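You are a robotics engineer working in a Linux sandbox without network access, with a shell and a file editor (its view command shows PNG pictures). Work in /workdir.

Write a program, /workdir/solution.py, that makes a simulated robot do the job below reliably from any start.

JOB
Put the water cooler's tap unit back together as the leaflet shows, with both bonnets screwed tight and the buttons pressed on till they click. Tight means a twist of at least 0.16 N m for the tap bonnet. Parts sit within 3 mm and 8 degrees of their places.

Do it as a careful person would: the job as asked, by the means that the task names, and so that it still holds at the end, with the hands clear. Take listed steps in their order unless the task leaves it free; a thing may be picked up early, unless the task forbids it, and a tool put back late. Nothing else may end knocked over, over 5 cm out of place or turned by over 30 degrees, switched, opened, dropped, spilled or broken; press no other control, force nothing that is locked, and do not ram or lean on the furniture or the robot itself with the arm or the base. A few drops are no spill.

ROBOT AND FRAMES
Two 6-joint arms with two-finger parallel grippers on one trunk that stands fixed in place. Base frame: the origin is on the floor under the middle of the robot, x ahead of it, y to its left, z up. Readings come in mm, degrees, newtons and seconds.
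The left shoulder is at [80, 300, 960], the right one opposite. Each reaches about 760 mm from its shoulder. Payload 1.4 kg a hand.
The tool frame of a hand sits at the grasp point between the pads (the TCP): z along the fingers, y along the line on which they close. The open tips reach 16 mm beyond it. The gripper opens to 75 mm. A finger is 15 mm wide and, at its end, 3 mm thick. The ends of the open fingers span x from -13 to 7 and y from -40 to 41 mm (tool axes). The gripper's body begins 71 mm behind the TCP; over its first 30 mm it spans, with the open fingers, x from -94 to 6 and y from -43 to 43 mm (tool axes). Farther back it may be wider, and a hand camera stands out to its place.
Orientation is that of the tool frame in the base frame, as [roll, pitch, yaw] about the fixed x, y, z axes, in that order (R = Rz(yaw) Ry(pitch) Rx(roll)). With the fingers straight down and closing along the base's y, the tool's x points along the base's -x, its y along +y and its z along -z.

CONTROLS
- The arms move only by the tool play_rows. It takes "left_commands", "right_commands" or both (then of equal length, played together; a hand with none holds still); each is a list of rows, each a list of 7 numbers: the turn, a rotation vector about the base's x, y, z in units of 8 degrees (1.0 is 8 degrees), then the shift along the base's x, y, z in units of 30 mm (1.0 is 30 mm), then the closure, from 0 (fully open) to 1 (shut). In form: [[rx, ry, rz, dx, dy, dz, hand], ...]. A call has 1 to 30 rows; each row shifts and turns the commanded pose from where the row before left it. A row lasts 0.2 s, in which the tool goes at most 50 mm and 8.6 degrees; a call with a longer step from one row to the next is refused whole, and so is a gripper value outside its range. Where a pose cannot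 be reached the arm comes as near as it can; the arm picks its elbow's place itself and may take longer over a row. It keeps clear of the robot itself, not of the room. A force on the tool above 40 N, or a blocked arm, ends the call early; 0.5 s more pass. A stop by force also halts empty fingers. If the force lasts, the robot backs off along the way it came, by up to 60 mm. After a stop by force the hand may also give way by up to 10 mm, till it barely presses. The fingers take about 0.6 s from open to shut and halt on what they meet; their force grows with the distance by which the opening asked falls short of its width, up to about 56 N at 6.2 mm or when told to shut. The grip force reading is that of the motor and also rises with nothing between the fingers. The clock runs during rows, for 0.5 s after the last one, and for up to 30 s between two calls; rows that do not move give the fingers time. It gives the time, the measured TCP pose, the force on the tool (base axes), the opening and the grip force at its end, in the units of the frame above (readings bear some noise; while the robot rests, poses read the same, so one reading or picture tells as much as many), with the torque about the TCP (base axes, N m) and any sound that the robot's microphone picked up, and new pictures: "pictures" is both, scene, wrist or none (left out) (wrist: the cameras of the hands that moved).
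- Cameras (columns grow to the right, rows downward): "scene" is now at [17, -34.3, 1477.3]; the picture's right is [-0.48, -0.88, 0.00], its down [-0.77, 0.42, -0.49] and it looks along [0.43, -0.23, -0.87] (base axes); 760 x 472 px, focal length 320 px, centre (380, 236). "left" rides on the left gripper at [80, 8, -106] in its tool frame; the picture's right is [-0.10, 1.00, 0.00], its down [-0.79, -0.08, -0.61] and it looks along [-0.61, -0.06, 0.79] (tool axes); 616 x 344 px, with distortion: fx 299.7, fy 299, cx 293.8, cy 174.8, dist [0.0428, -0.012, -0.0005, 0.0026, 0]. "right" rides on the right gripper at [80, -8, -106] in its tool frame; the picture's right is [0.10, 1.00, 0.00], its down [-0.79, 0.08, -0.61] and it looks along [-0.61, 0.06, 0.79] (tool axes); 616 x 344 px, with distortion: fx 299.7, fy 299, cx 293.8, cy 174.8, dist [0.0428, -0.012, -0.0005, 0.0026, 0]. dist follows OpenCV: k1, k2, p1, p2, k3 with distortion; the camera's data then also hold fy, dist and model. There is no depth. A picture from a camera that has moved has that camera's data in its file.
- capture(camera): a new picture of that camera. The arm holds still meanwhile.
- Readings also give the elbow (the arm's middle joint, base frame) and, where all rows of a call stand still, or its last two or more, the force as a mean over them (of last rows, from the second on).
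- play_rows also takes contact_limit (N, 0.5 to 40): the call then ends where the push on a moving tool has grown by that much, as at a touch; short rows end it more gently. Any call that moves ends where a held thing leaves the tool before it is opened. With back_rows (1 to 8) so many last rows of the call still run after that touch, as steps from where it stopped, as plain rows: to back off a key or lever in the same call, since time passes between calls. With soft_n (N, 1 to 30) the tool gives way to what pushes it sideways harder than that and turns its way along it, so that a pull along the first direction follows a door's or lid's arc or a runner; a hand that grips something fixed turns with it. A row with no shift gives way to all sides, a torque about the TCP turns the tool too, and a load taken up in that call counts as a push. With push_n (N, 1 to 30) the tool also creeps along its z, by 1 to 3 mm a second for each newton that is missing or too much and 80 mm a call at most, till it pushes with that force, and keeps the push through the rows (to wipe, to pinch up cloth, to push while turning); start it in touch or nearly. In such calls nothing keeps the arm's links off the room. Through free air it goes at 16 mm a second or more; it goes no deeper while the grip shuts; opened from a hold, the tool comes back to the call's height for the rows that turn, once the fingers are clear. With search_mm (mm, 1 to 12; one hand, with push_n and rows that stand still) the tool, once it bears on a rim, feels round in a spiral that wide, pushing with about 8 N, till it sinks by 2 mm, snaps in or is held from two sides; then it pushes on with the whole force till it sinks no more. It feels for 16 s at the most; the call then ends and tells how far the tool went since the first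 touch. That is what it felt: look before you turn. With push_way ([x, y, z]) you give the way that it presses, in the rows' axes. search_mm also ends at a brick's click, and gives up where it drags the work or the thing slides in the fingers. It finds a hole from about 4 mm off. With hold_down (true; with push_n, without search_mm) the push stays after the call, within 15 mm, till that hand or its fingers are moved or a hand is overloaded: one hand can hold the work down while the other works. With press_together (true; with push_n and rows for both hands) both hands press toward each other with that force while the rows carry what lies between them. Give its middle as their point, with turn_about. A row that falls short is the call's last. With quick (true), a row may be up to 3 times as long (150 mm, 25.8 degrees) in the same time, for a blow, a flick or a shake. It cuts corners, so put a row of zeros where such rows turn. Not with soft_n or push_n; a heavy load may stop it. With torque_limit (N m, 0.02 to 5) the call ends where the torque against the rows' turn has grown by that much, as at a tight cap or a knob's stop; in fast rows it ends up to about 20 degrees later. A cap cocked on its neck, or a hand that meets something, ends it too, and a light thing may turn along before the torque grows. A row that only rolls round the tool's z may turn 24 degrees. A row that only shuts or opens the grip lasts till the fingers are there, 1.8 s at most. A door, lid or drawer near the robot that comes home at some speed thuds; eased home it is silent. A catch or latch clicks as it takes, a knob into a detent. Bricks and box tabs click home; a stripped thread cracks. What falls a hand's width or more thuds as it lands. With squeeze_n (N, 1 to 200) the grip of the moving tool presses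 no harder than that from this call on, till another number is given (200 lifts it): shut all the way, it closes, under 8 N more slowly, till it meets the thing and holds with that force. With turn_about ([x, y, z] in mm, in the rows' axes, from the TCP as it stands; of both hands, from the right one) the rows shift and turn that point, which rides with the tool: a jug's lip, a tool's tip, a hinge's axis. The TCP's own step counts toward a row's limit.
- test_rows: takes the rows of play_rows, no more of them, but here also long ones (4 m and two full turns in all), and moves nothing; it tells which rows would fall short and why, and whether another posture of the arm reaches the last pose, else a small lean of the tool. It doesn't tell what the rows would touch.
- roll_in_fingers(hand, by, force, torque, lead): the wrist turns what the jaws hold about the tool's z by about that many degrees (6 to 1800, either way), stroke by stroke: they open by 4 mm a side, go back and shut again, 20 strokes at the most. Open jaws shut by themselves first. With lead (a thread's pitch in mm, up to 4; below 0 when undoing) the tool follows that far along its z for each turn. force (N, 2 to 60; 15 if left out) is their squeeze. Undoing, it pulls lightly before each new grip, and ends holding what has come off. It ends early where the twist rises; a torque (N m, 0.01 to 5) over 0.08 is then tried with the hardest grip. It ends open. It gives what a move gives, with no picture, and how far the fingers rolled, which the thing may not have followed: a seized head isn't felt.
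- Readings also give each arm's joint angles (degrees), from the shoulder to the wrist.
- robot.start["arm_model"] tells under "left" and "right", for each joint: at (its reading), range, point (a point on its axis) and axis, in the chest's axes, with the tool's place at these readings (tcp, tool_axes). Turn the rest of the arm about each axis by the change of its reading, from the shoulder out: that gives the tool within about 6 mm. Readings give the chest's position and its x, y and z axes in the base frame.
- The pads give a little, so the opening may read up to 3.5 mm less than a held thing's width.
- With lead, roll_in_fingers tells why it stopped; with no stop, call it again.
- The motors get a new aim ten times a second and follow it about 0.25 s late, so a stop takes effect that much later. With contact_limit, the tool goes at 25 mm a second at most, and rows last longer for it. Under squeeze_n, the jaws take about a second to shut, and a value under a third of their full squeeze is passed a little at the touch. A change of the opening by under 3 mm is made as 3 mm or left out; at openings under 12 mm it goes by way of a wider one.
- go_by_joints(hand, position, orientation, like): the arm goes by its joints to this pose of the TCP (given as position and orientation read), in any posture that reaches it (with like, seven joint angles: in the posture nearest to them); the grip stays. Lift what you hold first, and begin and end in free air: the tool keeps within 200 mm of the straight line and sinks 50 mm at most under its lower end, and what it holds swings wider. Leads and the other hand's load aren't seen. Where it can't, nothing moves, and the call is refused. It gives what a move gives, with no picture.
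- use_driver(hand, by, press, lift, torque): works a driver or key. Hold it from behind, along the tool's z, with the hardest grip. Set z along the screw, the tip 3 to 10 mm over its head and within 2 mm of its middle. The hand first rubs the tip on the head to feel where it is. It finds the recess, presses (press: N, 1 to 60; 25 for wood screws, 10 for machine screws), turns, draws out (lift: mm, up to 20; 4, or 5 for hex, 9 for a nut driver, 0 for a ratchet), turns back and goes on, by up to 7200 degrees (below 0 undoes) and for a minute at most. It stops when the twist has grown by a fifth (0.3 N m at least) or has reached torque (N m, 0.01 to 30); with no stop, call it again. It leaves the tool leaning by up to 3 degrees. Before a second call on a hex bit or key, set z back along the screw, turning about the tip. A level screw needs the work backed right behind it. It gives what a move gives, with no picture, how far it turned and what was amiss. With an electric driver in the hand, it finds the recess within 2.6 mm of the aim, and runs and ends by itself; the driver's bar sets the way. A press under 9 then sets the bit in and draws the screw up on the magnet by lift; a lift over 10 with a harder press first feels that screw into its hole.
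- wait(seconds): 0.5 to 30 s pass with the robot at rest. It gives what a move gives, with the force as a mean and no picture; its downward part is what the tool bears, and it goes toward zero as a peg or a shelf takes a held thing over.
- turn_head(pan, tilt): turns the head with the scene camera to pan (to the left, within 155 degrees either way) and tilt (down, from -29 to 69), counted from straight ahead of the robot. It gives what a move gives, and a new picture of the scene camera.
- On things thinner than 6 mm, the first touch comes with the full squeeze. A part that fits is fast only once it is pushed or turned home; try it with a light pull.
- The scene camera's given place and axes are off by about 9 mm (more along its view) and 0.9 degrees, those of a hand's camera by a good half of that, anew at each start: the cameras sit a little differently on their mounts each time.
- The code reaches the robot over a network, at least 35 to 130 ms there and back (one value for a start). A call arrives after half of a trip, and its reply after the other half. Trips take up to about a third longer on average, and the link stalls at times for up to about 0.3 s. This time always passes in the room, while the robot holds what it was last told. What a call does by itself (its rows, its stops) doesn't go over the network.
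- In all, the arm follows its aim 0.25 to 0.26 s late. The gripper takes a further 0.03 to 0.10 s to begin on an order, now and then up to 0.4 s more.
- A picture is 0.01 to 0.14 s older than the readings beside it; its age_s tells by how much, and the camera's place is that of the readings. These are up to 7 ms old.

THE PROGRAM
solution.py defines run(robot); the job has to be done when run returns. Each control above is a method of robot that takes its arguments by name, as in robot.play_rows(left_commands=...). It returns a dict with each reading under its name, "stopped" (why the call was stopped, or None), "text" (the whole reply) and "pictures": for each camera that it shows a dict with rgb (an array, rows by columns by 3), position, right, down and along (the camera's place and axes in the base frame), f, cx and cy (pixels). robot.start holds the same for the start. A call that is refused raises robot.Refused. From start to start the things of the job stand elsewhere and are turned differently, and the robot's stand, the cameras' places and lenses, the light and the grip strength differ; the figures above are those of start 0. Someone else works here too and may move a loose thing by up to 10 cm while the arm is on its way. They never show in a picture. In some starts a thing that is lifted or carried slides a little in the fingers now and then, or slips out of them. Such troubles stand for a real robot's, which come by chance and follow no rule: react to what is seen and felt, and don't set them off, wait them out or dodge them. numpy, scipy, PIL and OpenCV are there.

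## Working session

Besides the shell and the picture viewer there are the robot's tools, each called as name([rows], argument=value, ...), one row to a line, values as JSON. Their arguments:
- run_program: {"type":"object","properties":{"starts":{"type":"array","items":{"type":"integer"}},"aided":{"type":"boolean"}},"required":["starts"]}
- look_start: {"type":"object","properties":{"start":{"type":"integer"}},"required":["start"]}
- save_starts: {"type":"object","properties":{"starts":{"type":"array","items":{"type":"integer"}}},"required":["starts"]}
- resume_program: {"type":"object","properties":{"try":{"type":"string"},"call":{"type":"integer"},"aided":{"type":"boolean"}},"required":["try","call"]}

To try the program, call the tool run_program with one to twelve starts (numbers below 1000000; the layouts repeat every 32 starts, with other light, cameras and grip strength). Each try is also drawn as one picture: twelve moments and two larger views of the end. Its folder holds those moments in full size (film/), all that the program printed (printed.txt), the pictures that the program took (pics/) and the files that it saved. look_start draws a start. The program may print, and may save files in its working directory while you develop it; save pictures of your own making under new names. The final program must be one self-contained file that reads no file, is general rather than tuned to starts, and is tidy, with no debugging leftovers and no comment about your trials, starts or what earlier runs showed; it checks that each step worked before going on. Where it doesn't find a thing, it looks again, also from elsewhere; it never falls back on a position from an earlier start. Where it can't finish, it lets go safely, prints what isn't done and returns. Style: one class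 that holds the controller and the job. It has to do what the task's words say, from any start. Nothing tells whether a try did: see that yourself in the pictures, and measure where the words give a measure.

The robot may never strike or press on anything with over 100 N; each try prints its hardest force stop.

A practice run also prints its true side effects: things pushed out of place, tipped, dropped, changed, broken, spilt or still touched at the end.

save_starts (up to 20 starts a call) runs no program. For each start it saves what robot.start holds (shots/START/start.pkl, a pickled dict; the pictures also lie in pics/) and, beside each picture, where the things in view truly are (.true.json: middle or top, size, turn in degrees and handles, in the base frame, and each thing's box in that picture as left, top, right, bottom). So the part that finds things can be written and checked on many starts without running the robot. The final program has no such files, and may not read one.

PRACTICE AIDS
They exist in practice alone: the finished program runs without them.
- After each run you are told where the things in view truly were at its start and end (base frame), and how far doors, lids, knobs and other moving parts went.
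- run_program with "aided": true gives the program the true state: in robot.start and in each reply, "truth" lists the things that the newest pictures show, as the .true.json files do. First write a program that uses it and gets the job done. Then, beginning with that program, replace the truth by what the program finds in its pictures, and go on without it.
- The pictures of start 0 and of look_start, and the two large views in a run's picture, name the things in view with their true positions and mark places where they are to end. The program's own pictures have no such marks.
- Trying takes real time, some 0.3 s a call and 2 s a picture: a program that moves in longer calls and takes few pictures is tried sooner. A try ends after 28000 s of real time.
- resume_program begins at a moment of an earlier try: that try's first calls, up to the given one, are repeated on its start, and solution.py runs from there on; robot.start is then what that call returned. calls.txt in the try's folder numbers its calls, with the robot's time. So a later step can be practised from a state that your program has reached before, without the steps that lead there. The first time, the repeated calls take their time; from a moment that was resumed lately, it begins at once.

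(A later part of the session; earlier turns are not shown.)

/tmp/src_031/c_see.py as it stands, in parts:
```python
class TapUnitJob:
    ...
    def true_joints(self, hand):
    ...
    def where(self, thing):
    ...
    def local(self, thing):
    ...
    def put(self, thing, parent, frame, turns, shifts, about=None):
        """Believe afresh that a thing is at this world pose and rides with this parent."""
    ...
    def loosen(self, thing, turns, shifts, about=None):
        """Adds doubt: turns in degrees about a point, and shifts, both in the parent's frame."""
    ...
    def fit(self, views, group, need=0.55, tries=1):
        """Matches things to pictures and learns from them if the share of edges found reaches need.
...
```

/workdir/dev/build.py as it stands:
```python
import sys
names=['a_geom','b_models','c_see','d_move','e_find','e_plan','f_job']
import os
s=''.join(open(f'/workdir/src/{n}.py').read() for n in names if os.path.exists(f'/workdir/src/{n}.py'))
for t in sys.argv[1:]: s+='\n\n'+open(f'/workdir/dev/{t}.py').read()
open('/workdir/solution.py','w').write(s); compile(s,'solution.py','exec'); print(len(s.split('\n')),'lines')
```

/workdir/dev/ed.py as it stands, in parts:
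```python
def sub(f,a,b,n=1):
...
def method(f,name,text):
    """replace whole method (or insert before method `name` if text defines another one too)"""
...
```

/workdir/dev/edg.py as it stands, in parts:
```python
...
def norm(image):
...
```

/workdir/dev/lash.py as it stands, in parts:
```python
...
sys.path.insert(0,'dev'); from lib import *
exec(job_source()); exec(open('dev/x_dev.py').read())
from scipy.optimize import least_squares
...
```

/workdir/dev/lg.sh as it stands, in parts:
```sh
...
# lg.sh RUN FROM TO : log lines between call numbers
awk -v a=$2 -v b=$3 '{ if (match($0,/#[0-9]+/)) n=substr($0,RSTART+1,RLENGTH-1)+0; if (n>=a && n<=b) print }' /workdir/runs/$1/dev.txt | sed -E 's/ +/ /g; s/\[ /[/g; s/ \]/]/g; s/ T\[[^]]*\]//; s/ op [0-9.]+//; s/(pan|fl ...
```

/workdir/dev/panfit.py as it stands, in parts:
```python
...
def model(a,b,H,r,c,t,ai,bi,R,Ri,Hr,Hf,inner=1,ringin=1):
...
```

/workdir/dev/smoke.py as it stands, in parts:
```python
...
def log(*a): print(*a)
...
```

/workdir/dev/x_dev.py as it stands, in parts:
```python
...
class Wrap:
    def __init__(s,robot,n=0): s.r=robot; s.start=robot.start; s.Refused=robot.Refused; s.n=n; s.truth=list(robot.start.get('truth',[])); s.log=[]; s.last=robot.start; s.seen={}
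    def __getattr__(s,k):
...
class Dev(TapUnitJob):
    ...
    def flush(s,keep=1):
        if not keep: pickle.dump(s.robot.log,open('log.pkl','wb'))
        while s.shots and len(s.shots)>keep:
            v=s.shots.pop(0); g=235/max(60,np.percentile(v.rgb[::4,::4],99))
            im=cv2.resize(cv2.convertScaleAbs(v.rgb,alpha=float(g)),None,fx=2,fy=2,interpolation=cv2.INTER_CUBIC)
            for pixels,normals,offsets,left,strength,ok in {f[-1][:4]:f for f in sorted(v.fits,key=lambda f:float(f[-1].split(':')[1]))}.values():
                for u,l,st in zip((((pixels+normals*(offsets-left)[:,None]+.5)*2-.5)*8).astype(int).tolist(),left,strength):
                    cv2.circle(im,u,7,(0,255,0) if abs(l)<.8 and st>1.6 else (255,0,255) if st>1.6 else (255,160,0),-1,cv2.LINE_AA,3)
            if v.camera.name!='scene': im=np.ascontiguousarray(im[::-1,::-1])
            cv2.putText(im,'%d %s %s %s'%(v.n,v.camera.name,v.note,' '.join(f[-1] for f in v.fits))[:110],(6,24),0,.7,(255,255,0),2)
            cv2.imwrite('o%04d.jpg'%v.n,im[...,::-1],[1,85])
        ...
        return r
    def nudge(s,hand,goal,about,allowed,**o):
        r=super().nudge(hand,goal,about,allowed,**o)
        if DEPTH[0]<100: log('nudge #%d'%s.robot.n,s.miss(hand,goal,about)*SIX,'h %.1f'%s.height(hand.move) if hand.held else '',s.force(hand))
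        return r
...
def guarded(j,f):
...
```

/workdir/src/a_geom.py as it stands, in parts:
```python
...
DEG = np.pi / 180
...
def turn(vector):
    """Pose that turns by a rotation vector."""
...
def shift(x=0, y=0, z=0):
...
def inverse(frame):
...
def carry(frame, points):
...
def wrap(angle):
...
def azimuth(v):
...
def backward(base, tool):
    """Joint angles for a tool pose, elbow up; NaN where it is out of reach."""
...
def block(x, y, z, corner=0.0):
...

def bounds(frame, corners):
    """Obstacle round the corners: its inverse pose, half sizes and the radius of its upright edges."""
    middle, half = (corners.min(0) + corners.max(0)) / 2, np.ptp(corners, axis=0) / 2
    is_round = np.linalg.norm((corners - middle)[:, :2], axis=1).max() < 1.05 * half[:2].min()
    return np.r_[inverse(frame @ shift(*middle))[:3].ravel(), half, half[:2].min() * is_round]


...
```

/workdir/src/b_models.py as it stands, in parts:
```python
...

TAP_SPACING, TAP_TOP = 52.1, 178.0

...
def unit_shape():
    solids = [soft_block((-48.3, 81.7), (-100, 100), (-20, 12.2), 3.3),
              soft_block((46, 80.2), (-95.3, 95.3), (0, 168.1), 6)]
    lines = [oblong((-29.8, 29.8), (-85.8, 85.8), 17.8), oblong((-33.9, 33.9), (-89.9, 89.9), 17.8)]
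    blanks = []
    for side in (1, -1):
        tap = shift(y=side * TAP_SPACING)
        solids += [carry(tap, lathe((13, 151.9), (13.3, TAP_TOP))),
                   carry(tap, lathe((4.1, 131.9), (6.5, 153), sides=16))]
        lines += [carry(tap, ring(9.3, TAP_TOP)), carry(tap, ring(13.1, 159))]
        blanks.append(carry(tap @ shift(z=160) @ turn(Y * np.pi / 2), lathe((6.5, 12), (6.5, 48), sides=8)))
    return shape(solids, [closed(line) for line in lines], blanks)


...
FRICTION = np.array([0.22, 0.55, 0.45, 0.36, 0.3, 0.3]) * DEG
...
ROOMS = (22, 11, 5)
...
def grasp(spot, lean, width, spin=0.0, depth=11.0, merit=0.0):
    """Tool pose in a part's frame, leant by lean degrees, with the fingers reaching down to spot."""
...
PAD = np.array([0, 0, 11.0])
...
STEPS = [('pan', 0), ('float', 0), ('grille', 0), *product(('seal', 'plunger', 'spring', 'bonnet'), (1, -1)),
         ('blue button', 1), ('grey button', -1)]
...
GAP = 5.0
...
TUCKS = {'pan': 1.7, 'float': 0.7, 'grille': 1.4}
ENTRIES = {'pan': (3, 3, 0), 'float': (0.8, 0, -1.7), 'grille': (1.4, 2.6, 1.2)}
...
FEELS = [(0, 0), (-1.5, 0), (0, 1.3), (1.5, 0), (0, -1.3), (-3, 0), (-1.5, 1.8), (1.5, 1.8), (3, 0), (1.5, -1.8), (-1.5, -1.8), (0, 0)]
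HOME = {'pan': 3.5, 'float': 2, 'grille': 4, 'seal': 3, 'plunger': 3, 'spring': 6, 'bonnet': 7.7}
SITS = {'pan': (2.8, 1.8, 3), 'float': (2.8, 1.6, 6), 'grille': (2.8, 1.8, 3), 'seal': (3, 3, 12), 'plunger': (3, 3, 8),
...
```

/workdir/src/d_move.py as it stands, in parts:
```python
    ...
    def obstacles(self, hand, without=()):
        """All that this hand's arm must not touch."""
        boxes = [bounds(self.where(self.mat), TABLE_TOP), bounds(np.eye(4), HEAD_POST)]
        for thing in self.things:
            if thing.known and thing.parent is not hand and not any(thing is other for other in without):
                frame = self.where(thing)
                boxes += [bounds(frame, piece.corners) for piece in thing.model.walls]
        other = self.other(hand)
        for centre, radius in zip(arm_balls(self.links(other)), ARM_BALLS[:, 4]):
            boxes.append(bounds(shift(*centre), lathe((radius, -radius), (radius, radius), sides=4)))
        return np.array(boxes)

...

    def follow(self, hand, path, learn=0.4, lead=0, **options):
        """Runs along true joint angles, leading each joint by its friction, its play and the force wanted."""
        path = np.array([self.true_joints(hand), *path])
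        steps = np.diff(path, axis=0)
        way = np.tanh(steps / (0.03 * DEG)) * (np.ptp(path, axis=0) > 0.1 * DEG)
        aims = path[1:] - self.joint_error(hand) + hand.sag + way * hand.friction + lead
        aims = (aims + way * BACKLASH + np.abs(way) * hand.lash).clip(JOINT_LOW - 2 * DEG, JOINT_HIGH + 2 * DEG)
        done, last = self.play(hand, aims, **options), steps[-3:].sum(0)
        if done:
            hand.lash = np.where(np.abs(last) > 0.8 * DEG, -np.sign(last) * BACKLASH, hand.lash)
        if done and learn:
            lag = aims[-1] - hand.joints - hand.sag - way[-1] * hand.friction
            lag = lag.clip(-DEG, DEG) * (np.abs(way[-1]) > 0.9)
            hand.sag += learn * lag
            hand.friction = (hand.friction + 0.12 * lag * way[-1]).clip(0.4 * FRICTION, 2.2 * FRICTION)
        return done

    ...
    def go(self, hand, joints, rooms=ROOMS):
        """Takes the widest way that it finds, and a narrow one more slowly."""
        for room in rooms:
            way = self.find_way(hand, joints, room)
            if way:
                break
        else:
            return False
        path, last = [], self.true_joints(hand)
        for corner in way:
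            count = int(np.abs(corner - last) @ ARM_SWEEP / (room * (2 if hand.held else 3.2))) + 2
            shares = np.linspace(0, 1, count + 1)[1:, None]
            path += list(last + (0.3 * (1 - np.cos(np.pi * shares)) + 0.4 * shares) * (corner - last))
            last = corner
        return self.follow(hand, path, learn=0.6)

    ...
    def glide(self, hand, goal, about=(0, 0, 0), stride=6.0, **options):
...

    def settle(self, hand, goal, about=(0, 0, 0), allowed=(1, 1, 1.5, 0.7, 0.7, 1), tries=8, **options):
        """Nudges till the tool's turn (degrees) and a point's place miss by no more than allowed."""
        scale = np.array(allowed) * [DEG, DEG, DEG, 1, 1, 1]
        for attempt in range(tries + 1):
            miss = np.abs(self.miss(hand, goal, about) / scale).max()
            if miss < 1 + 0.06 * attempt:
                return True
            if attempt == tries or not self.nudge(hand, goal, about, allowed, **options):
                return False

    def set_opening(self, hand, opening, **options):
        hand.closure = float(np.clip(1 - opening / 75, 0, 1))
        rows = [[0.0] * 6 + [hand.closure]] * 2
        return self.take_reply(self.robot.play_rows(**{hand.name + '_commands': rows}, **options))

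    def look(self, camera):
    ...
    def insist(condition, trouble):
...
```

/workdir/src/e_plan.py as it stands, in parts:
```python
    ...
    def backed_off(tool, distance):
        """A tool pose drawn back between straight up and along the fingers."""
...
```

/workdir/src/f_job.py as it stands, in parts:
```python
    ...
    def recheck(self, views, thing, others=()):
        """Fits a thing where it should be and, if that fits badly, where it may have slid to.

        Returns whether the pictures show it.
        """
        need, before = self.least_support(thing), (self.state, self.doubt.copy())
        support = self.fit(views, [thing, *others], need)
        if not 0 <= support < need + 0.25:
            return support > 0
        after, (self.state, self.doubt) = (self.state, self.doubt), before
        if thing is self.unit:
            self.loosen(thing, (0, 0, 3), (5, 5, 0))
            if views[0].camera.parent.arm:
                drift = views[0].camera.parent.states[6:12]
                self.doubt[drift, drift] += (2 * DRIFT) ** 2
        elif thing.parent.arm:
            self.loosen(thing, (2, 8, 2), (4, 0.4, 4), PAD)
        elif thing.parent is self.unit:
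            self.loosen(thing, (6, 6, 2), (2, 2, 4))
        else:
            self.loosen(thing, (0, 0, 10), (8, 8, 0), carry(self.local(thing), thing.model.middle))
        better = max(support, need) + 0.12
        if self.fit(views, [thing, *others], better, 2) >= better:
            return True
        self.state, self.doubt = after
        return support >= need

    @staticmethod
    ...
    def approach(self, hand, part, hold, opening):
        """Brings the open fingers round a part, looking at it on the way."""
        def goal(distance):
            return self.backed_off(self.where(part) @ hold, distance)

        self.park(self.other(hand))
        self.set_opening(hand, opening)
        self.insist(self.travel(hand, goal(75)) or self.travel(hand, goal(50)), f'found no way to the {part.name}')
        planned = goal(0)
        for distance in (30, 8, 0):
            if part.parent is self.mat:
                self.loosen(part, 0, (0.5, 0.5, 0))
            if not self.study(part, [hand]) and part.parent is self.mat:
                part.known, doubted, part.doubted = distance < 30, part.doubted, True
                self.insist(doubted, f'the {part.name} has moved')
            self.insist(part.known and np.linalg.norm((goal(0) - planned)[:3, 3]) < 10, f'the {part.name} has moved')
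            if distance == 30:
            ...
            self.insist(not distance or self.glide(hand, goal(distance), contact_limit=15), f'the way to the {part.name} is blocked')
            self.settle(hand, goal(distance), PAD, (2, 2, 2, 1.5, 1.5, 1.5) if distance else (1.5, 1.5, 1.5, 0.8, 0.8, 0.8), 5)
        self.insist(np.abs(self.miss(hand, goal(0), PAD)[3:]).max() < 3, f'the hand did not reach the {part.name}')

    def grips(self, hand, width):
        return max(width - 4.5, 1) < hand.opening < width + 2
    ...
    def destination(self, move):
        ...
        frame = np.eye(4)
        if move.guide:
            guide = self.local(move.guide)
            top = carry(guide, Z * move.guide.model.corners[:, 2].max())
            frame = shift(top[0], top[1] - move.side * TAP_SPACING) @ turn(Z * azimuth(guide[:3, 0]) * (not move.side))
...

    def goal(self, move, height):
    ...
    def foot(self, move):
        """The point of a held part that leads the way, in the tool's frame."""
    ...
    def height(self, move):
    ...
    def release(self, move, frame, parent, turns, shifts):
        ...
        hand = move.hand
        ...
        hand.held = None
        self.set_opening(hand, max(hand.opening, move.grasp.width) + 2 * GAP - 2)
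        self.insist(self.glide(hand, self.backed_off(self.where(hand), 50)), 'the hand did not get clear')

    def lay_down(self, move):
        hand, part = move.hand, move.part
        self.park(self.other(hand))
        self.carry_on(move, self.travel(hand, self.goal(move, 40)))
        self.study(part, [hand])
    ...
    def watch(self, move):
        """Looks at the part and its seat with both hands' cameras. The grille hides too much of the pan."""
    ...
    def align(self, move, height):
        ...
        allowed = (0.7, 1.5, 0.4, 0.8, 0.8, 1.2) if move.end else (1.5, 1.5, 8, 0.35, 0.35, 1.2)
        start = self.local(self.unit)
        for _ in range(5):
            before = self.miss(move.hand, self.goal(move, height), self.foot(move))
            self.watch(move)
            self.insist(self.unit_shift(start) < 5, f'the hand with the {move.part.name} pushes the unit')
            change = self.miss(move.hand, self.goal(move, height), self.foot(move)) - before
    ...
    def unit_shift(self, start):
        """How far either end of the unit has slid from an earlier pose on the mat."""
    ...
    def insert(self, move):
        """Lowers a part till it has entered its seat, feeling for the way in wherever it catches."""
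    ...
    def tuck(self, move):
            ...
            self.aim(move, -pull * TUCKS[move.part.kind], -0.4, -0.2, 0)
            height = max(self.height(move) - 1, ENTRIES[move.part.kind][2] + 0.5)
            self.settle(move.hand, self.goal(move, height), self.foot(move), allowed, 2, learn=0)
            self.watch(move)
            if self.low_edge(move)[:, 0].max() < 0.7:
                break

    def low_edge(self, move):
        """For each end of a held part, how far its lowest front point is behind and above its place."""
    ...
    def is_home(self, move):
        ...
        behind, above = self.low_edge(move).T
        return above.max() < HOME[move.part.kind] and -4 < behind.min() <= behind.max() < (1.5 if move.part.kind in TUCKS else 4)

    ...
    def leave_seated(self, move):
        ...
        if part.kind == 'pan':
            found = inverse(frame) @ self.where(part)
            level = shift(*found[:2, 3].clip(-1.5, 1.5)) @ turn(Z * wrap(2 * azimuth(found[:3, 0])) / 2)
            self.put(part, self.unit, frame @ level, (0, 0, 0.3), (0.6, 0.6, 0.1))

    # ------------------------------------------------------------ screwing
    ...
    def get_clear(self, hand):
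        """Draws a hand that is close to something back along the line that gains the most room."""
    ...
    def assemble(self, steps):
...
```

```bash
cd /workdir; cp -r src /tmp/src_033; python3 - <<'E'
import sys; sys.path.insert(0,'dev')
from ed import *
# 1 grille / seated pan
sub('b_models',"""    blanks = []
    for side in (1, -1):
        tap =""","""    blanks = []
    for side in (1, -1):
        blanks += [block((30.1 * side, 33.9 * side), (-89.9, 89.9), (12, 17.7)),
                   block((-33.9, 33.9), (86.1 * side, 89.9 * side), (12, 17.7))]
        tap =""")
sub('b_models',"HOME = {'pan': 3.5, 'float': 2, 'grille': 4, 'seal': 3, 'plunger': 3, 'spring': 6, 'bonnet': 7.7}",
"HOME = {'pan': (3.5, 2), 'float': (2, 1.6), 'grille': (4, 3), 'seal': (3, 4), 'plunger': (3, 4), 'spring': (6, 6), 'bonnet': (7.7, 4)}")
sub('f_job',"""        return above.max() < HOME[move.part.kind] and -4 < behind.min() <= behind.max() < (1.5 if move.part.kind in TUCKS else 4)""",
"""        highest, farthest = HOME[move.part.kind]
        return above.max() < highest and -max(farthest, 4) < behind.min() and behind.max() < farthest""")
sub('f_job',"""            height = max(self.height(move) - 1, ENTRIES[move.part.kind][2] + 0.5)
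            self.settle(move.hand, self.goal(move, height), self.foot(move), allowed, 2, learn=0)
            self.watch(move)
            if self.low_edge(move)[:, 0].max() < 0.7:
""","""            goal = self.goal(move, max(self.height(move) - 1, ENTRIES[move.part.kind][2] + 0.5))
            self.settle(move.hand, goal, self.foot(move), allowed, 2, learn=0)
            blocked = self.miss(move.hand, goal, self.foot(move))[3] < -2.2
            self.watch(move)
            if blocked or self.low_edge(move)[:, 0].max() < 0.7:
""")
sub('f_job',"""            found = inverse(frame) @ self.where(part)
            level = shift(*found[:2, 3].clip(-1.5, 1.5)) @ turn(Z * wrap(2 * azimuth(found[:3, 0])) / 2)
            self.put(part, self.unit, frame @ level, (0, 0, 0.3), (0.6, 0.6, 0.1))
""","""            self.put(part, self.unit, frame @ shift(-PAN_PLAY), (0, 0, 0.15), (0.3, 0.5, 0.05))
""")
sub('b_models',"TAP_SPACING, TAP_TOP = 52.1, 178.0","TAP_SPACING, TAP_TOP, PAN_PLAY = 52.1, 178.0, 0.9")
sub('f_job',"""            if move.guide:
                self.loosen(move.guide, (0, 0, 0.1), (0.3, 0.3, 0))
""","""            if move.side and move.guide:
                self.loosen(move.guide, (0, 0, 0.1), (0.3, 0.3, 0))
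""")
# 2 standing plungers, blocked approach
sub('a_geom','''def bounds(frame, corners):
    """Obstacle round the corners: its inverse pose, half sizes and the radius of its upright edges."""
    middle, half = (corners.min(0) + corners.max(0)) / 2, np.ptp(corners, axis=0) / 2
    is_round = np.linalg.norm((corners - middle)[:, :2], axis=1).max() < 1.05 * half[:2].min()
    return np.r_[inverse(frame @ shift(*middle))[:3].ravel(), half, half[:2].min() * is_round]''',
'''def bounds(frame, corners, margin=0.0):
    """Obstacle round the corners: its inverse pose, half sizes and the radius of its upright edges."""
    middle, half = (corners.min(0) + corners.max(0)) / 2, np.ptp(corners, axis=0) / 2
    is_round = np.linalg.norm((corners - middle)[:, :2], axis=1).max() < 1.05 * half[:2].min()
    return np.r_[inverse(frame @ shift(*middle))[:3].ravel(), half + margin, (half[:2].min() + margin) * is_round]''')
sub('d_move','''        """All that this hand's arm must not touch."""''','''        """All that this hand's arm must not touch. A loose plunger tips easily and gets more room."""''')
sub('d_move',"""                frame = self.where(thing)
                boxes += [bounds(frame, piece.corners) for piece in thing.model.walls]""",
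"""                frame, margin = self.where(thing), 4 * (thing.name == 'plunger' and thing.parent is self.mat)
                boxes += [bounds(frame, piece.corners, margin) for piece in thing.model.walls]""")
method('d_move','settle','''
    def settle(self, hand, goal, about=(0, 0, 0), allowed=(1, 1, 1.5, 0.7, 0.7, 1), tries=8, **options):
        """Nudges till the tool's turn (degrees) and a point's place miss by no more than allowed.

        Gives up where something holds the hand back.
        """
        scale, gaps = np.array(allowed) * [DEG, DEG, DEG, 1, 1, 1], [np.inf, np.inf]
        for attempt in range(tries + 1):
            miss = self.miss(hand, goal, about)
            if np.abs(miss / scale).max() < 1 + 0.06 * attempt:
                return True
            gaps.append(np.linalg.norm(miss[3:]))
            if attempt == tries or gaps[-1] > max(4, 0.6 * gaps[-3]) or not self.nudge(hand, goal, about, allowed, **options):
                return False
''')
sub('f_job',"""(1.5, 1.5, 1.5, 0.8, 0.8, 0.8), 5)
        self.insist(np.abs(self.miss(hand, goal(0), PAD)[3:]).max() < 3, f'the hand did not reach the {part.name}')
""","""(1.5, 1.5, 1.5, 0.8, 0.8, 0.8), 5)
            off = np.abs(self.miss(hand, goal(distance), PAD)[3:]).max()
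            self.insist(off < 3 + distance / 5, f'the hand did not reach the {part.name}')
""")
# 3 lag learning
sub('d_move','''    def follow(self, hand, path, learn=0.4, lead=0, **options):
        """Runs along true joint angles, leading each joint by its friction, its play and the force wanted."""''',
'''    def follow(self, hand, path, learn=True, lead=0, **options):
        """Runs along true joint angles, leading each joint by its friction, its play and the force wanted.

        What a joint then lags tells of its sag after a long move, and after a short one of its friction too.
        """''')
sub('d_move',"""            lag = lag.clip(-DEG, DEG) * (np.abs(way[-1]) > 0.9)
            hand.sag += learn * lag
            hand.friction = (hand.friction + 0.12 * lag * way[-1]).clip(0.4 * FRICTION, 2.2 * FRICTION)
""","""            far = min(np.ptp(path, axis=0).max() / (25 * DEG), 1)
            lag = lag.clip(-(0.5 + far) * DEG, (0.5 + far) * DEG) * (np.abs(way[-1]) > 0.9)
            hand.sag += (0.3 + 0.4 * far) * lag
            hand.friction = (hand.friction + 0.17 * (1 - far) * lag * way[-1]).clip(0.4 * FRICTION, 1.7 * FRICTION)
""")
sub('d_move',"return self.follow(hand, path, learn=0.6)","return self.follow(hand, path)")
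for f in ('d_move','f_job'): sub(f,'learn=0','learn=False',0)
# 4
sub('f_job',"""        start = self.local(self.unit)
        for _ in range(5):
            before = self.miss(move.hand, self.goal(move, height), self.foot(move))
            self.watch(move)
            self.insist(self.unit_shift(start) < 5,""","""        places = []
        for _ in range(5):
            before = self.miss(move.hand, self.goal(move, height), self.foot(move))
            self.watch(move)
            places.append(self.local(self.unit))
            self.insist(self.unit_shift(places[0]) < 5,""")
sub('f_job',"""        self.set_opening(hand, max(hand.opening, move.grasp.width) + 2 * GAP - 2)
        self.insist(self.glide(hand, self.backed_off(self.where(hand), 50)), 'the hand did not get clear')
""","""        self.set_opening(hand, max(hand.opening, move.grasp.width) + 2 * GAP - 2)
        self.withdraw(hand)

    def withdraw(self, hand):
        if not self.glide(hand, self.backed_off(self.where(hand), 50)):
            self.get_clear(hand)
""")
sub('f_job',"""                self.insist(self.glide(hand, self.backed_off(self.where(hand), 50)), 'the hand did not get clear')
                return""","""                self.withdraw(hand)
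                return""")
# 5
sub('f_job',"""        if self.fit(views, [thing, *others], better, 2) >= better:
            return True
        self.state, self.doubt = after
        return support >= need
""","""        if self.fit(views, [thing, *others], better, 2) >= better and not (thing.parent.arm and self.is_off_pads(thing)):
            return True
        self.state, self.doubt = after
        return support >= need

    def is_off_pads(self, part):
        \"\"\"Whether a held part is believed to have slid farther than it can without falling.\"\"\"
        return np.linalg.norm(carry(self.local(part) @ part.parent.move.grasp.hold, PAD) - PAD) > 4 + part.model.radius / 5
""")
sub('dev/x_dev',"    def nudge(s,hand,goal,about,allowed,**o):","""    def follow(s,hand,path,learn=True,lead=0,**o):
        P=np.array([s.true_joints(hand),*path]); way=np.tanh(np.diff(P,axis=0)[-1]/(.03*DEG))*(np.ptp(P,axis=0)>.1*DEG); sag,fr,q0=hand.sag.copy(),hand.friction.copy(),hand.joints.copy()
        r=super().follow(hand,path,learn,lead,**o)
        s.robot.lags.append(dict(n=s.robot.n,hand=hand.name,way=way,learn=learn,done=r,span=np.ptp(P,axis=0),sag=sag,fr=fr,q0=q0,q=hand.joints.copy(),aim=backward(hand.shoulder,hand.command),err=P[-1]-s.true_joints(hand)))
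        return r
    def nudge(s,hand,goal,about,allowed,**o):""")
sub('dev/x_dev',"s.log=[]; s.last","s.log=[]; s.lags=[]; s.last")
sub('dev/x_dev',"        if not keep: pickle.dump(s.robot.log,open('log.pkl','wb'))","        if not keep: pickle.dump(s.robot.log,open('log.pkl','wb')); pickle.dump(s.robot.lags,open('lags.pkl','wb'))")
E
grep -n "wrap(" src/*.py; cat dev/smoke.py; export OMP_NUM_THREADS=1 OPENBLAS_NUM_THREADS=1; python3 dev/build.py x_dev x_run; df -h /workdir | tail -1; du -sh runs
```

```text
src/a_geom.py:62:def wrap(angle):
import sys,resource
sys.path.insert(0,'/workdir/dev'); from lib import *
exec(job_source())
def log(*a): print(*a)
run=sys.argv[1]; N=[int(f[-8:-4]) for f in sorted(glob.glob('/workdir/runs/%s/v*.pkl'%run))][5:14]; V=[]
for n in N:
    j,v,d=replay(run,n); j.fit([v],[j.unit,j.mat],.5); V.append(j.chart(v))
for p in j.parts:
    f=j.locate(V,p,RESTS[p.kind][:1])
    if f: j.lay(p,f[0][1],3,1.5)
print(resource.getrusage(0).ru_maxrss/1e3,'MB',time.process_time())
2254 lines
/dev/vda        252G  9.6G   72G  12% /
8.0G	runs
```

```bash
cd /workdir; python3 - <<'E'
import sys; sys.path.insert(0,'dev')
from ed import *
sub('a_geom','''def wrap(angle):
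    return (angle + np.pi) % (2 * np.pi) - np.pi


''','')
E
grep -n "wrap" dev/x_dev.py; grep -h -B4 -A12 "slipped out" runs/0{27,28,29,30,31,32,33}*/dev.txt | sed -E 's/ +/ /g; s/\[ /[/g; s/ \]/]/g; s/ T\[[^]]*\]//; s/ op [0-9.]+//' | grep -E "TROUB|!#|confirm|PLAN|^--| > " | cut -c1-170; grep -c "slipped out" runs/0{26,27,28,29,30,31,32,33}*/dev.txt | grep -v ":0"
```

```text
 > mate #1489
 !#1490 stopped in row 9 (left hand): the held thing left the tool; the commanded pose is now the measured one
 TROUBLE #1491 the blue button slipped out
 > hunt #1491
 confirm True ['0.99', '0.99', '0.98', '0.96', '0.57', '0.51'] blue button@mat [-10.8 270.8 -0.] ax[0. 0.] y0.6 d[0.8 1. 0.3] t0
 PLAN blue button 1 right grasp 5 lean 42 rating 23.0 to [0. 52.1 221.3] [0. 0. 1.] 1s
 > take #1506
--
 > mate #424
 !#425 heard: thud | stopped in row 9 (right hand): the held thing left the tool; the commanded pose is now the measured one
 TROUBLE #426 the plunger slipped out
 > hunt #426
 confirm True ['0.94', '0.94', '0.92', '0.91', '0.55', '0.43'] plunger@mat [-63.3 248.7 10.6] ax[-7. -56.3] y82.9 d[0.3 -0.3 -0.1] t98
 PLAN plunger None left grasp 16 lean -115 rating 14.5 to [-161.5 138.5 10.6] [-0.7 -0.7 -0.1] 5s
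 > take #440
 TROUBLE #454 the fingers missed the plunger
--
 TROUBLE #657 the grille did not go home
 > lay_down #658
 !#661 stopped in row 16 (right hand): the held thing left the tool; the commanded pose is now the measured one
 TROUBLE #661 the grille slipped out
 > hunt #661
 confirm True ['0.99', '0.99'] grille@mat [-112.5 -92.6 9.] ax[0. 0.] y-176.1 d[7.8 -2.2 -5.5] t13
 TROUBLE #673 found no way to grasp the grille and seat it
 TROUBLE #673 found no way to grasp the grille and seat it
 TROUBLE #673 found no way to grasp the grille and seat it
 TROUBLE #673 found no way to grasp the grille and seat it
 TROUBLE #673 found no way to grasp the grille and seat it
 TROUBLE #673 found no way to grasp the grille and seat it
 TROUBLE #673 found no way to grasp the grille and seat it
--
 > mate #184
 !#185 stopped in row 6 (right hand): the held thing left the tool; the commanded pose is now the measured one
 TROUBLE #186 the grille slipped out
 > hunt #186
 confirm True ['0.99', '0.40'] grille@mat [-132.1 -103.9 5.8] ax[9.3 -0.1] y-0.7 d[0.1 0.1 -0.7] t10
 PLAN grille 0 right grasp 30 lean -20 rating 16.0 to [-1.2 0. 38.8] [-0.3 0. 1.] 1s
 > take #200
--
 > lay_down #52
 !#56 stopped in row 3 (left hand): the held thing left the tool; the commanded pose is now the measured one
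 TROUBLE #56 the pan slipped out
 > hunt #56
 confirm True [] pan@mat [-141.2 332.7 -0.3] ax[-0.3 0.] y0.8 d[-1.7 -0.7 -0.3] t0
 PLAN pan 0 right grasp 14 lean 52 rating 18.0 to [-0.9 0. 19.2] [-0.2 -0. 1.] 1s
 > take #70
 > mate #88
--
 > mate #216
 !#217 stopped in row 9 (right hand): the held thing left the tool; the commanded pose is now the measured one
 TROUBLE #219 the grille slipped out
 > hunt #219
 confirm True ['0.99', '0.62'] grille@mat [-158.4 -111.2 10.6] ax[-6.8 -0.7] y156.5 d[-0.6 -0.4 0.1] t8
 PLAN grille 0 right grasp 30 lean -20 rating 13.7 to [-1.2 0. 38.8] [-0.3 0. 1.] 1s
 > take #232
 > mate #246
 !#248 stopped in row 14 (right hand): the held thing left the tool; the commanded pose is now the measured one
 TROUBLE #250 the grille slipped out
 > hunt #250
 confirm False ['0.25', '0.25'] grille@mat [111.8 286.5 0.] ax[0. 0.] y0.6 d[183.5 388.1 -8.5] t23
 confirm False ['0.28', '0.26'] grille@mat [112.6 244.3 0.] ax[0. 0.] y-0.6 d[184.2 346. -8.5] t23
 confirm False ['0.28', '0.26'] grille@mat [116.7 236.2 0.] ax[0. 0.] y-0.6 d[188.3 338. -8.5] t23
 confirm False ['0.21', '0.19'] grille@mat [117.3 309.6 0.] ax[0. 0.] y-0.6 d[188.9 411.5 -8.5] t23
 confirm True ['0.96', '0.58'] grille@mat [-71.9 -100.9 7.3] ax[-4.1 -14.6] y76.7 d[-0.8 -0.2 -1.3] t23
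 PLAN grille None right grasp 32 lean 20 rating 20.8 to [-158.5 -111. 10.6] [-0.1 -0. 1.] 4s
 > take #290
--
 !#706 stopped in row 4 (right hand): the held thing left the tool; the commanded pose is now the measured one
 TROUBLE #706 the grille slipped out
 > hunt #709
 confirm True ['0.97', '0.55'] grille@mat [-158.7 -111.4 12.5] ax[-6.7 -1.9] y159.6 d[-0.5 1.1 2.9] t7
 PLAN grille 0 left grasp 30 lean -20 rating 4.7 to [-1.2 0. 38.8] [-0.3 0. 1.] 3s
 > take #724
 > mate #739
--
 > mate #1002
 !#1003 stopped in row 21 (left hand): the held thing left the tool; the commanded pose is now the measured one
 TROUBLE #1004 the grille slipped out
 > hunt #1004
 confirm True ['0.99', '0.57'] grille@mat [-156. -27.7 10.9] ax[0.3 5.3] y160.5 d[0.6 2. 2.4] t6
 PLAN grille 0 left grasp 30 lean -20 rating -9.7 to [-1.2 0. 38.8] [-0.3 0. 1.] 3s
 > take #1018
 > mate #1031
runs/027_start58/dev.txt:1
runs/031_start64/dev.txt:1
runs/031_start68/dev.txt:1
runs/032_start68/dev.txt:1
runs/033_start71/dev.txt:3
runs/033_start89/dev.txt:2
```

```bash
cd /workdir; cat > dev/x_e4.py <<'E'
KEEP=True
class Drop(Dev):
    armed=False; drops=(); step=None
    def install(s,name,side):
        s.step=(name,side); return super().install(name,side)
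    def go(s,hand,joints,rooms=ROOMS):
        s.armed=bool(hand.held) and s.step in s.drops
        return super().go(hand,joints,rooms)
    def follow(s,hand,path,learn=True,lead=0,**o):
        if not s.armed: return super().follow(hand,path,learn,lead,**o)
        s.armed=False; s.drops.remove(s.step); k=min(len(path),int(s.dice.integers(2,16)))
        super().follow(hand,path[:k]); log('DROP',s.step,k,'of',len(path),s.where(hand.held)[:3,3]-s.where(s.unit)[:3,3])
        s.set_opening(hand,hand.opening+14); s.robot.wait(seconds=1); s.set_opening(hand,0); return False
def run(robot):
    j=Drop(Wrap(robot)); j.dice=np.random.default_rng(int(robot.start['pictures']['scene']['rgb'].sum()))
    j.drops=[STEPS[i] for i in j.dice.choice(len(STEPS),4,replace=False)]; log('drops',j.drops)
    def go():
        for st in STEPS: j.install(*st)
        j.assemble([])
    guarded(j,go)
E
export OMP_NUM_THREADS=1 OPENBLAS_NUM_THREADS=1; python3 dev/build.py x_dev x_e4; python3 dev/smoke.py 031_start71 | tail -5
```

```text
2267 lines
locate 9 plunger [(2.6, [472.0, -153.0, 766.0]), (1.6, [420.0, -279.0, 766.0])]
locate 9 grey button [(2.5, [424.0, -279.0, 748.0]), (0.8, [449.0, 371.0, 748.0])]
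locate 9 spring [(2.8, [381.0, -350.0, 749.0]), (2.0, [308.0, 2.0, 749.0])]
locate 9 spring [(2.0, [308.0, 2.0, 749.0])]
341.064 MB 9.604070128
```

run_program(starts=[97,99,102,105,107], aided=true)

```text
start 97: the program ran to its end; ended at 7048 s after 3911 calls; force stops 0; side effects: ct seal1 on the floor; picture: runs/034_start97/film.png
truly, at the start (base frame, mm): tap seal middle [380.0, 424.0, 751.0], turned 175.0 degrees; tap spring middle [532.0, 279.0, 748.0], turned 2.0 degrees; tap seal middle [324.0, -239.0, 751.0], turned -135.0 degrees; tap plunger middle [671.0, -160.0, 766.0], turned 167.0 degrees; tap spring middle [535.0, -182.0, 748.0], turned -5.0 degrees; drip pan middle [356.0, 292.0, 752.0], turned -78.0 degrees; drip float middle [441.0, -231.0, 752.0], turned 90.0 degrees; drip grille middle [335.0, -25.0, 755.0], turned -90.0 degrees; tap bonnet middle [447.0, 223.0, 757.0], turned -24.0 degrees; blue tap button middle [360.0, 113.0, 748.0], turned 7.0 degrees; tap bonnet middle [415.0, -88.0, 757.0], turned -22.0 degrees; grey tap button middle [392.0, -300.0, 748.0], turned -173.0 degrees; cup tube middle [358.0, -415.0, 805.0], turned -90.0 degrees; cup tube middle [502.0, -415.0, 805.0], turned -90.0 degrees; cooler tap unit middle [510.0, 80.0, 829.0], turned -90.0 degrees; tap unit leaflet middle [694.0, 80.0, 973.0], turned -90.0 degrees
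truly, at the end (base frame, mm): tap plunger middle [491.0, 133.0, 943.0], turned 139.0 degrees; tap plunger middle [495.0, 81.0, 787.0], turned 174.0 degrees; tap spring middle [600.0, -310.0, 746.0], turned -37.0 degrees; drip pan middle [490.0, 80.0, 764.0], turned -91.0 degrees; drip grille middle [491.0, 79.0, 775.0], turned 89.0 degrees; tap bonnet middle [490.0, 28.0, 932.0], turned 136.0 degrees; blue tap button middle [491.0, 133.0, 970.0], turned 18.0 degrees; tap bonnet middle [491.0, 132.0, 932.0], turned -137.0 degrees; grey tap button middle [540.0, -261.0, 748.0], turned 156.0 degrees; cup tube middle [358.0, -415.0, 805.0], turned -90.0 degrees; yellow plug middle [339.0, 577.0, 745.0], turned -90.0 degrees; cup tube middle [502.0, -415.0, 805.0], turned -90.0 degrees; yellow lead middle [218.0, 625.0, 743.0]; top plate middle [345.0, -700.0, 761.0], turned -90.0 degrees; yellow plug middle [339.0, 673.0, 745.0], turned -90.0 degrees; green plug middle [337.0, 737.0, 745.0], turned -90.0 degrees
Trouble: the pan slipped out
Trouble: the pan did not go home
Trouble: the hand did not reach the float
Trouble: the seal slipped out
Trouble: the seal is not to be seen
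Trouble: the seal is not to be seen
Trouble: the seal is not to be seen
Trouble: the seal is not to be seen
Trouble: the seal is not to be seen
Trouble: the seal has moved
Trouble: the seal is not to be seen
Trouble: the seal has moved
Trouble: the seal is not to be seen
Trouble: the seal has moved
Trouble: the seal is not to be seen
Trouble: the seal is not to be seen
Trouble: the seal is not to be seen
Trouble: the plunger did not go home
Trouble: the plunger did not go home
Trouble: the plunger slipped out
Trouble: the plunger fell off its seat
Trouble: found no way to grasp the plunger and seat it
Trouble: found no way to grasp the plunger and seat it
Trouble: the plunger is not to be seen
Trouble: the plunger is not to be seen
Trouble: found no way to grasp the plunger and seat it
Trouble: found no way to grasp the plunger and seat it
Trouble: found no way to grasp the plunger and seat it
Trouble: found no way to grasp the plunger and seat it
Trouble: found no way to grasp the plunger and seat it
Trouble: found no way to grasp the plunger and seat it
Trouble: the spring slipped out
Trouble: the spring sits askew
Trouble: the fingers missed the spring
Trouble: the spring has moved
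Trouble: the spring has moved
Trouble: the fingers missed the spring
Trouble: the fingers missed the spring
Trouble: the spring has moved
Trouble: the spring has moved
Trouble: the fingers missed the spring
Trouble: the spring has moved
Trouble: the spring has moved
Trouble: the spring has moved
Trouble: the spring has moved
Trouble: the spring has moved
Trouble: the bonnet slipped out
Trouble: the hand did not reach the grey button
Trouble: the grey button slipped out
Trouble: the hand with the grey button pushes the unit
Trouble: the grey button slipped out
Trouble: the grey button did not go home
Trouble: the grey button did not go home
Trouble: the way with the grey button is blocked
Trouble: the hand did not reach the grey button
Trouble: the hand did not reach the grey button
Trouble: the hand did not reach the grey button
Trouble: the hand did not reach the grey button
Trouble: the hand did not reach the grey button
Trouble: the hand did not reach the grey button
Trouble: the hand did not reach the grey button
The tap unit is assembled.
calls 3911 cpu 868

start 99: the program ran to its end; ended at 2382 s after 1338 calls; force stops 0; side effects: none; picture: runs/034_start99/film.png
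truly, at the start (base frame, mm): tap seal middle [509.0, 278.0, 751.0], turned 89.0 degrees; tap plunger middle [447.0, 260.0, 766.0], turned -39.0 degrees; tap spring middle [539.0, 167.0, 748.0], turned 172.0 degrees; tap seal middle [428.0, -245.0, 751.0], turned 59.0 degrees; tap plunger middle [633.0, -214.0, 766.0], turned 75.0 degrees; drip pan middle [436.0, 57.0, 752.0], turned 44.0 degrees; drip float middle [692.0, -293.0, 752.0], turned -91.0 degrees; drip grille middle [435.0, -125.0, 755.0], turned -90.0 degrees; tap bonnet middle [607.0, 261.0, 757.0], turned -90.0 degrees; blue tap button middle [646.0, 144.0, 748.0], turned 122.0 degrees; tap bonnet middle [368.0, -287.0, 757.0], turned 39.0 degrees; grey tap button middle [524.0, -151.0, 748.0], turned -98.0 degrees; cup tube middle [458.0, -515.0, 805.0], turned -90.0 degrees; cup tube middle [602.0, -515.0, 805.0], turned -90.0 degrees; yellow plug middle [439.0, 477.0, 745.0], turned -90.0 degrees; cooler tap unit middle [610.0, -20.0, 829.0], turned -90.0 degrees
truly, at the end (base frame, mm): tap plunger middle [590.0, 32.0, 943.0], turned -67.0 degrees; tap plunger middle [592.0, -72.0, 943.0], turned 85.0 degrees; drip pan middle [590.0, -21.0, 764.0], turned 91.0 degrees; drip grille middle [589.0, -21.0, 775.0], turned -89.0 degrees; tap bonnet middle [590.0, 32.0, 932.0], turned 173.0 degrees; blue tap button middle [590.0, 32.0, 970.0], turned 105.0 degrees; tap bonnet middle [591.0, -72.0, 932.0], turned 113.0 degrees; grey tap button middle [592.0, -72.0, 970.0], turned -96.0 degrees; cup tube middle [458.0, -515.0, 805.0], turned -90.0 degrees; yellow lead middle [318.0, 525.0, 743.0]; yellow plug middle [439.0, 477.0, 745.0], turned -90.0 degrees; yellow plug middle [439.0, 573.0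, 745.0], turned -90.0 degrees; green plug middle [436.0, 637.0, 745.0], turned -90.0 degrees; cup tube middle [602.0, -515.0, 805.0], turned -90.0 degrees; top plate middle [445.0, -800.0, 761.0], turned -90.0 degrees
Trouble: the pan slipped out
Trouble: the float slipped out
Trouble: the plunger slipped out
Trouble: the spring slipped out
Trouble: the hand did not reach the bonnet
Trouble: the hand did not reach the bonnet
The tap unit is assembled.
calls 1338 cpu 144

start 102: the program ran to its end; ended at 2776 s after 1795 calls; force stops 0; side effects: none; picture: runs/034_start102/film.png
truly, at the start (base frame, mm): tap seal middle [419.0, 449.0, 751.0], turned 126.0 degrees; tap plunger middle [396.0, -31.0, 766.0], turned 8.0 degrees; tap spring middle [508.0, 282.0, 748.0], turned 95.0 degrees; tap seal middle [433.0, -202.0, 751.0], turned 85.0 degrees; tap plunger middle [346.0, 97.0, 766.0], turned -3.0 degrees; tap spring middle [394.0, 126.0, 748.0], turned 162.0 degrees; drip pan middle [326.0, 262.0, 752.0], turned -84.0 degrees; drip float middle [487.0, -82.0, 752.0], turned -180.0 degrees; drip grille middle [335.0, -25.0, 755.0], turned -90.0 degrees; tap bonnet middle [552.0, 392.0, 757.0], turned 17.0 degrees; blue tap button middle [464.0, 369.0, 748.0], turned -101.0 degrees; tap bonnet middle [567.0, -251.0, 757.0], turned -171.0 degrees; grey tap button middle [439.0, -143.0, 748.0], turned 79.0 degrees; cup tube middle [358.0, -415.0, 805.0], turned -90.0 degrees; cup tube middle [502.0, -415.0, 805.0], turned -90.0 degrees; cooler tap unit middle [510.0, 80.0, 829.0], turned -90.0 degrees
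truly, at the end (base frame, mm): drip pan middle [489.0, 81.0, 764.0], turned -89.0 degrees; drip grille middle [489.0, 81.0, 775.0], turned 91.0 degrees; tap bonnet middle [491.0, 28.0, 932.0], turned -81.0 degrees; blue tap button middle [488.0, 132.0, 970.0], turned -130.0 degrees; tap bonnet middle [488.0, 132.0, 932.0], turned -126.0 degrees; grey tap button middle [490.0, 28.0, 970.0], turned 100.0 degrees; cup tube middle [358.0, -415.0, 805.0], turned -90.0 degrees; yellow plug middle [339.0, 577.0, 745.0], turned -90.0 degrees; cup tube middle [502.0, -415.0, 805.0], turned -90.0 degrees; yellow lead middle [218.0, 625.0, 743.0]; yellow plug middle [339.0, 673.0, 745.0], turned -90.0 degrees; top plate middle [345.0, -700.0, 761.0], turned -90.0 degrees; green plug middle [337.0, 737.0, 745.0], turned -90.0 degrees; cup collector base middle [510.0, -700.0, 824.0], turned -90.0 degrees
Trouble: the pan slipped out
Trouble: the pan did not go home
Trouble: the pan has moved
Trouble: the pan has moved
Trouble: the pan did not go home
Trouble: the pan has moved
Trouble: the pan has moved
Trouble: the plunger slipped out
Trouble: the spring slipped out
Trouble: the spring slipped out
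Trouble: found no way to grasp the spring and seat it
The tap unit is assembled.
calls 1795 cpu 219

start 105: the program ran to its end; ended at 2469 s after 1458 calls; force stops 0; side effects: none; picture: runs/034_start105/film.png
truly, at the start (base frame, mm): tap seal middle [392.0, -22.0, 751.0], turned 1.0 degrees; tap plunger middle [420.0, 182.0, 766.0], turned 74.0 degrees; tap spring middle [402.0, -132.0, 748.0], turned -6.0 degrees; tap seal middle [550.0, -277.0, 751.0], turned 92.0 degrees; tap plunger middle [489.0, -212.0, 766.0], turned 90.0 degrees; tap spring middle [438.0, -210.0, 748.0], turned 172.0 degrees; drip pan middle [324.0, 103.0, 752.0], turned -89.0 degrees; drip float middle [293.0, -325.0, 752.0], turned 18.0 degrees; drip grille middle [335.0, -174.0, 755.0], turned -90.0 degrees; tap bonnet middle [544.0, 89.0, 757.0], turned -120.0 degrees; blue tap button middle [413.0, 126.0, 748.0], turned 166.0 degrees; tap bonnet middle [523.0, -463.0, 757.0], turned -101.0 degrees; grey tap button middle [402.0, -282.0, 748.0], turned -82.0 degrees; yellow plug middle [339.0, 427.0, 745.0], turned -90.0 degrees; yellow lead middle [218.0, 475.0, 743.0]; yellow plug middle [339.0, 523.0, 745.0], turned -90.0 degrees
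truly, at the end (base frame, mm): tap plunger middle [491.0, -124.0, 943.0], turned 45.0 degrees; tap plunger middle [488.0, -20.0, 943.0], turned 112.0 degrees; drip pan middle [490.0, -73.0, 764.0], turned -88.0 degrees; drip grille middle [489.0, -73.0, 775.0], turned 92.0 degrees; tap bonnet middle [492.0, -124.0, 932.0], turned -156.0 degrees; blue tap button middle [488.0, -20.0, 970.0], turned 162.0 degrees; tap bonnet middle [489.0, -20.0, 932.0], turned -131.0 degrees; grey tap button middle [491.0, -124.0, 970.0], turned -62.0 degrees; cup tube middle [358.0, -565.0, 805.0], turned -90.0 degrees; yellow plug middle [339.0, 523.0, 745.0], turned -90.0 degrees; yellow plug middle [339.0, 427.0, 745.0], turned -90.0 degrees; yellow lead middle [218.0, 475.0, 743.0]; green plug middle [336.0, 587.0, 745.0], turned -90.0 degrees; cup tube middle [502.0, -565.0, 805.0], turned -90.0 degrees
Trouble: the hand did not reach the pan
Trouble: the float has moved
Trouble: the float has moved
Trouble: the grille slipped out
Trouble: the seal slipped out
Trouble: the seal slipped out
Trouble: the plunger slipped out
Trouble: the spring slipped out
Trouble: the hand did not reach the bonnet
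Trouble: the blue button slipped out
The tap unit is assembled.
calls 1458 cpu 174

start 107: the program ran to its end; ended at 2572 s after 1386 calls; force stops 0; side effects: none; picture: runs/034_start107/film.png
truly, at the start (base frame, mm): tap seal middle [333.0, -30.0, 751.0], turned -85.0 degrees; tap plunger middle [396.0, -69.0, 766.0], turned -107.0 degrees; tap spring middle [434.0, 83.0, 748.0], turned -152.0 degrees; tap seal middle [567.0, -298.0, 751.0], turned -34.0 degrees; tap plunger middle [296.0, -312.0, 766.0], turned 157.0 degrees; drip pan middle [316.0, 193.0, 752.0], turned -83.0 degrees; drip float middle [519.0, -267.0, 752.0], turned 174.0 degrees; drip grille middle [335.0, -175.0, 755.0], turned -90.0 degrees; tap bonnet middle [452.0, 166.0, 757.0], turned 14.0 degrees; blue tap button middle [582.0, 283.0, 748.0], turned -12.0 degrees; tap bonnet middle [412.0, -230.0, 757.0], turned 0.0 degrees; grey tap button middle [399.0, -302.0, 748.0], turned -131.0 degrees; yellow plug middle [339.0, 427.0, 745.0], turned -90.0 degrees; yellow lead middle [218.0, 475.0, 743.0]; cooler tap unit middle [510.0, -70.0, 829.0], turned -90.0 degrees; yellow plug middle [339.0, 523.0, 745.0], turned -90.0 degrees
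truly, at the end (base frame, mm): tap plunger middle [492.0, -18.0, 943.0], turned -98.0 degrees; tap plunger middle [490.0, -122.0, 943.0], turned -174.0 degrees; drip pan middle [490.0, -70.0, 764.0], turned -91.0 degrees; drip float middle [542.0, -201.0, 751.0], turned 151.0 degrees; drip grille middle [490.0, -70.0, 775.0], turned 89.0 degrees; tap bonnet middle [491.0, -121.0, 932.0], turned -155.0 degrees; blue tap button middle [492.0, -18.0, 970.0], turned -50.0 degrees; tap bonnet middle [492.0, -17.0, 932.0], turned -164.0 degrees; grey tap button middle [490.0, -122.0, 970.0], turned -100.0 degrees; cup tube middle [358.0, -565.0, 805.0], turned -90.0 degrees; yellow plug middle [339.0, 523.0, 745.0], turned -90.0 degrees; yellow plug middle [339.0, 427.0, 745.0], turned -90.0 degrees; yellow lead middle [218.0, 475.0, 743.0]; green plug middle [336.0, 587.0, 745.0], turned -90.0 degrees; cup tube middle [502.0, -565.0, 805.0], turned -90.0 degrees
Trouble: the pan slipped out
Trouble: the float slipped out
Trouble: found no way to grasp the float and seat it
Trouble: found no way to grasp the float and seat it
Trouble: found no way to grasp the float and seat it
Trouble: found no way to grasp the float and seat it
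Trouble: found no way to grasp the float and seat it
Trouble: found no way to grasp the float and seat it
Trouble: found no way to grasp the float and seat it
Trouble: found no way to grasp the float and seat it
Trouble: found no way to grasp the float and seat it
Trouble: found no way to grasp the float and seat it
Trouble: found no way to grasp the float and seat it
Trouble: found no way to grasp the float and seat it
Trouble: found no way to grasp the float and seat it
Trouble: the grille slipped out
Trouble: the plunger slipped out
The tap unit is assembled.
calls 1386 cpu 285
```

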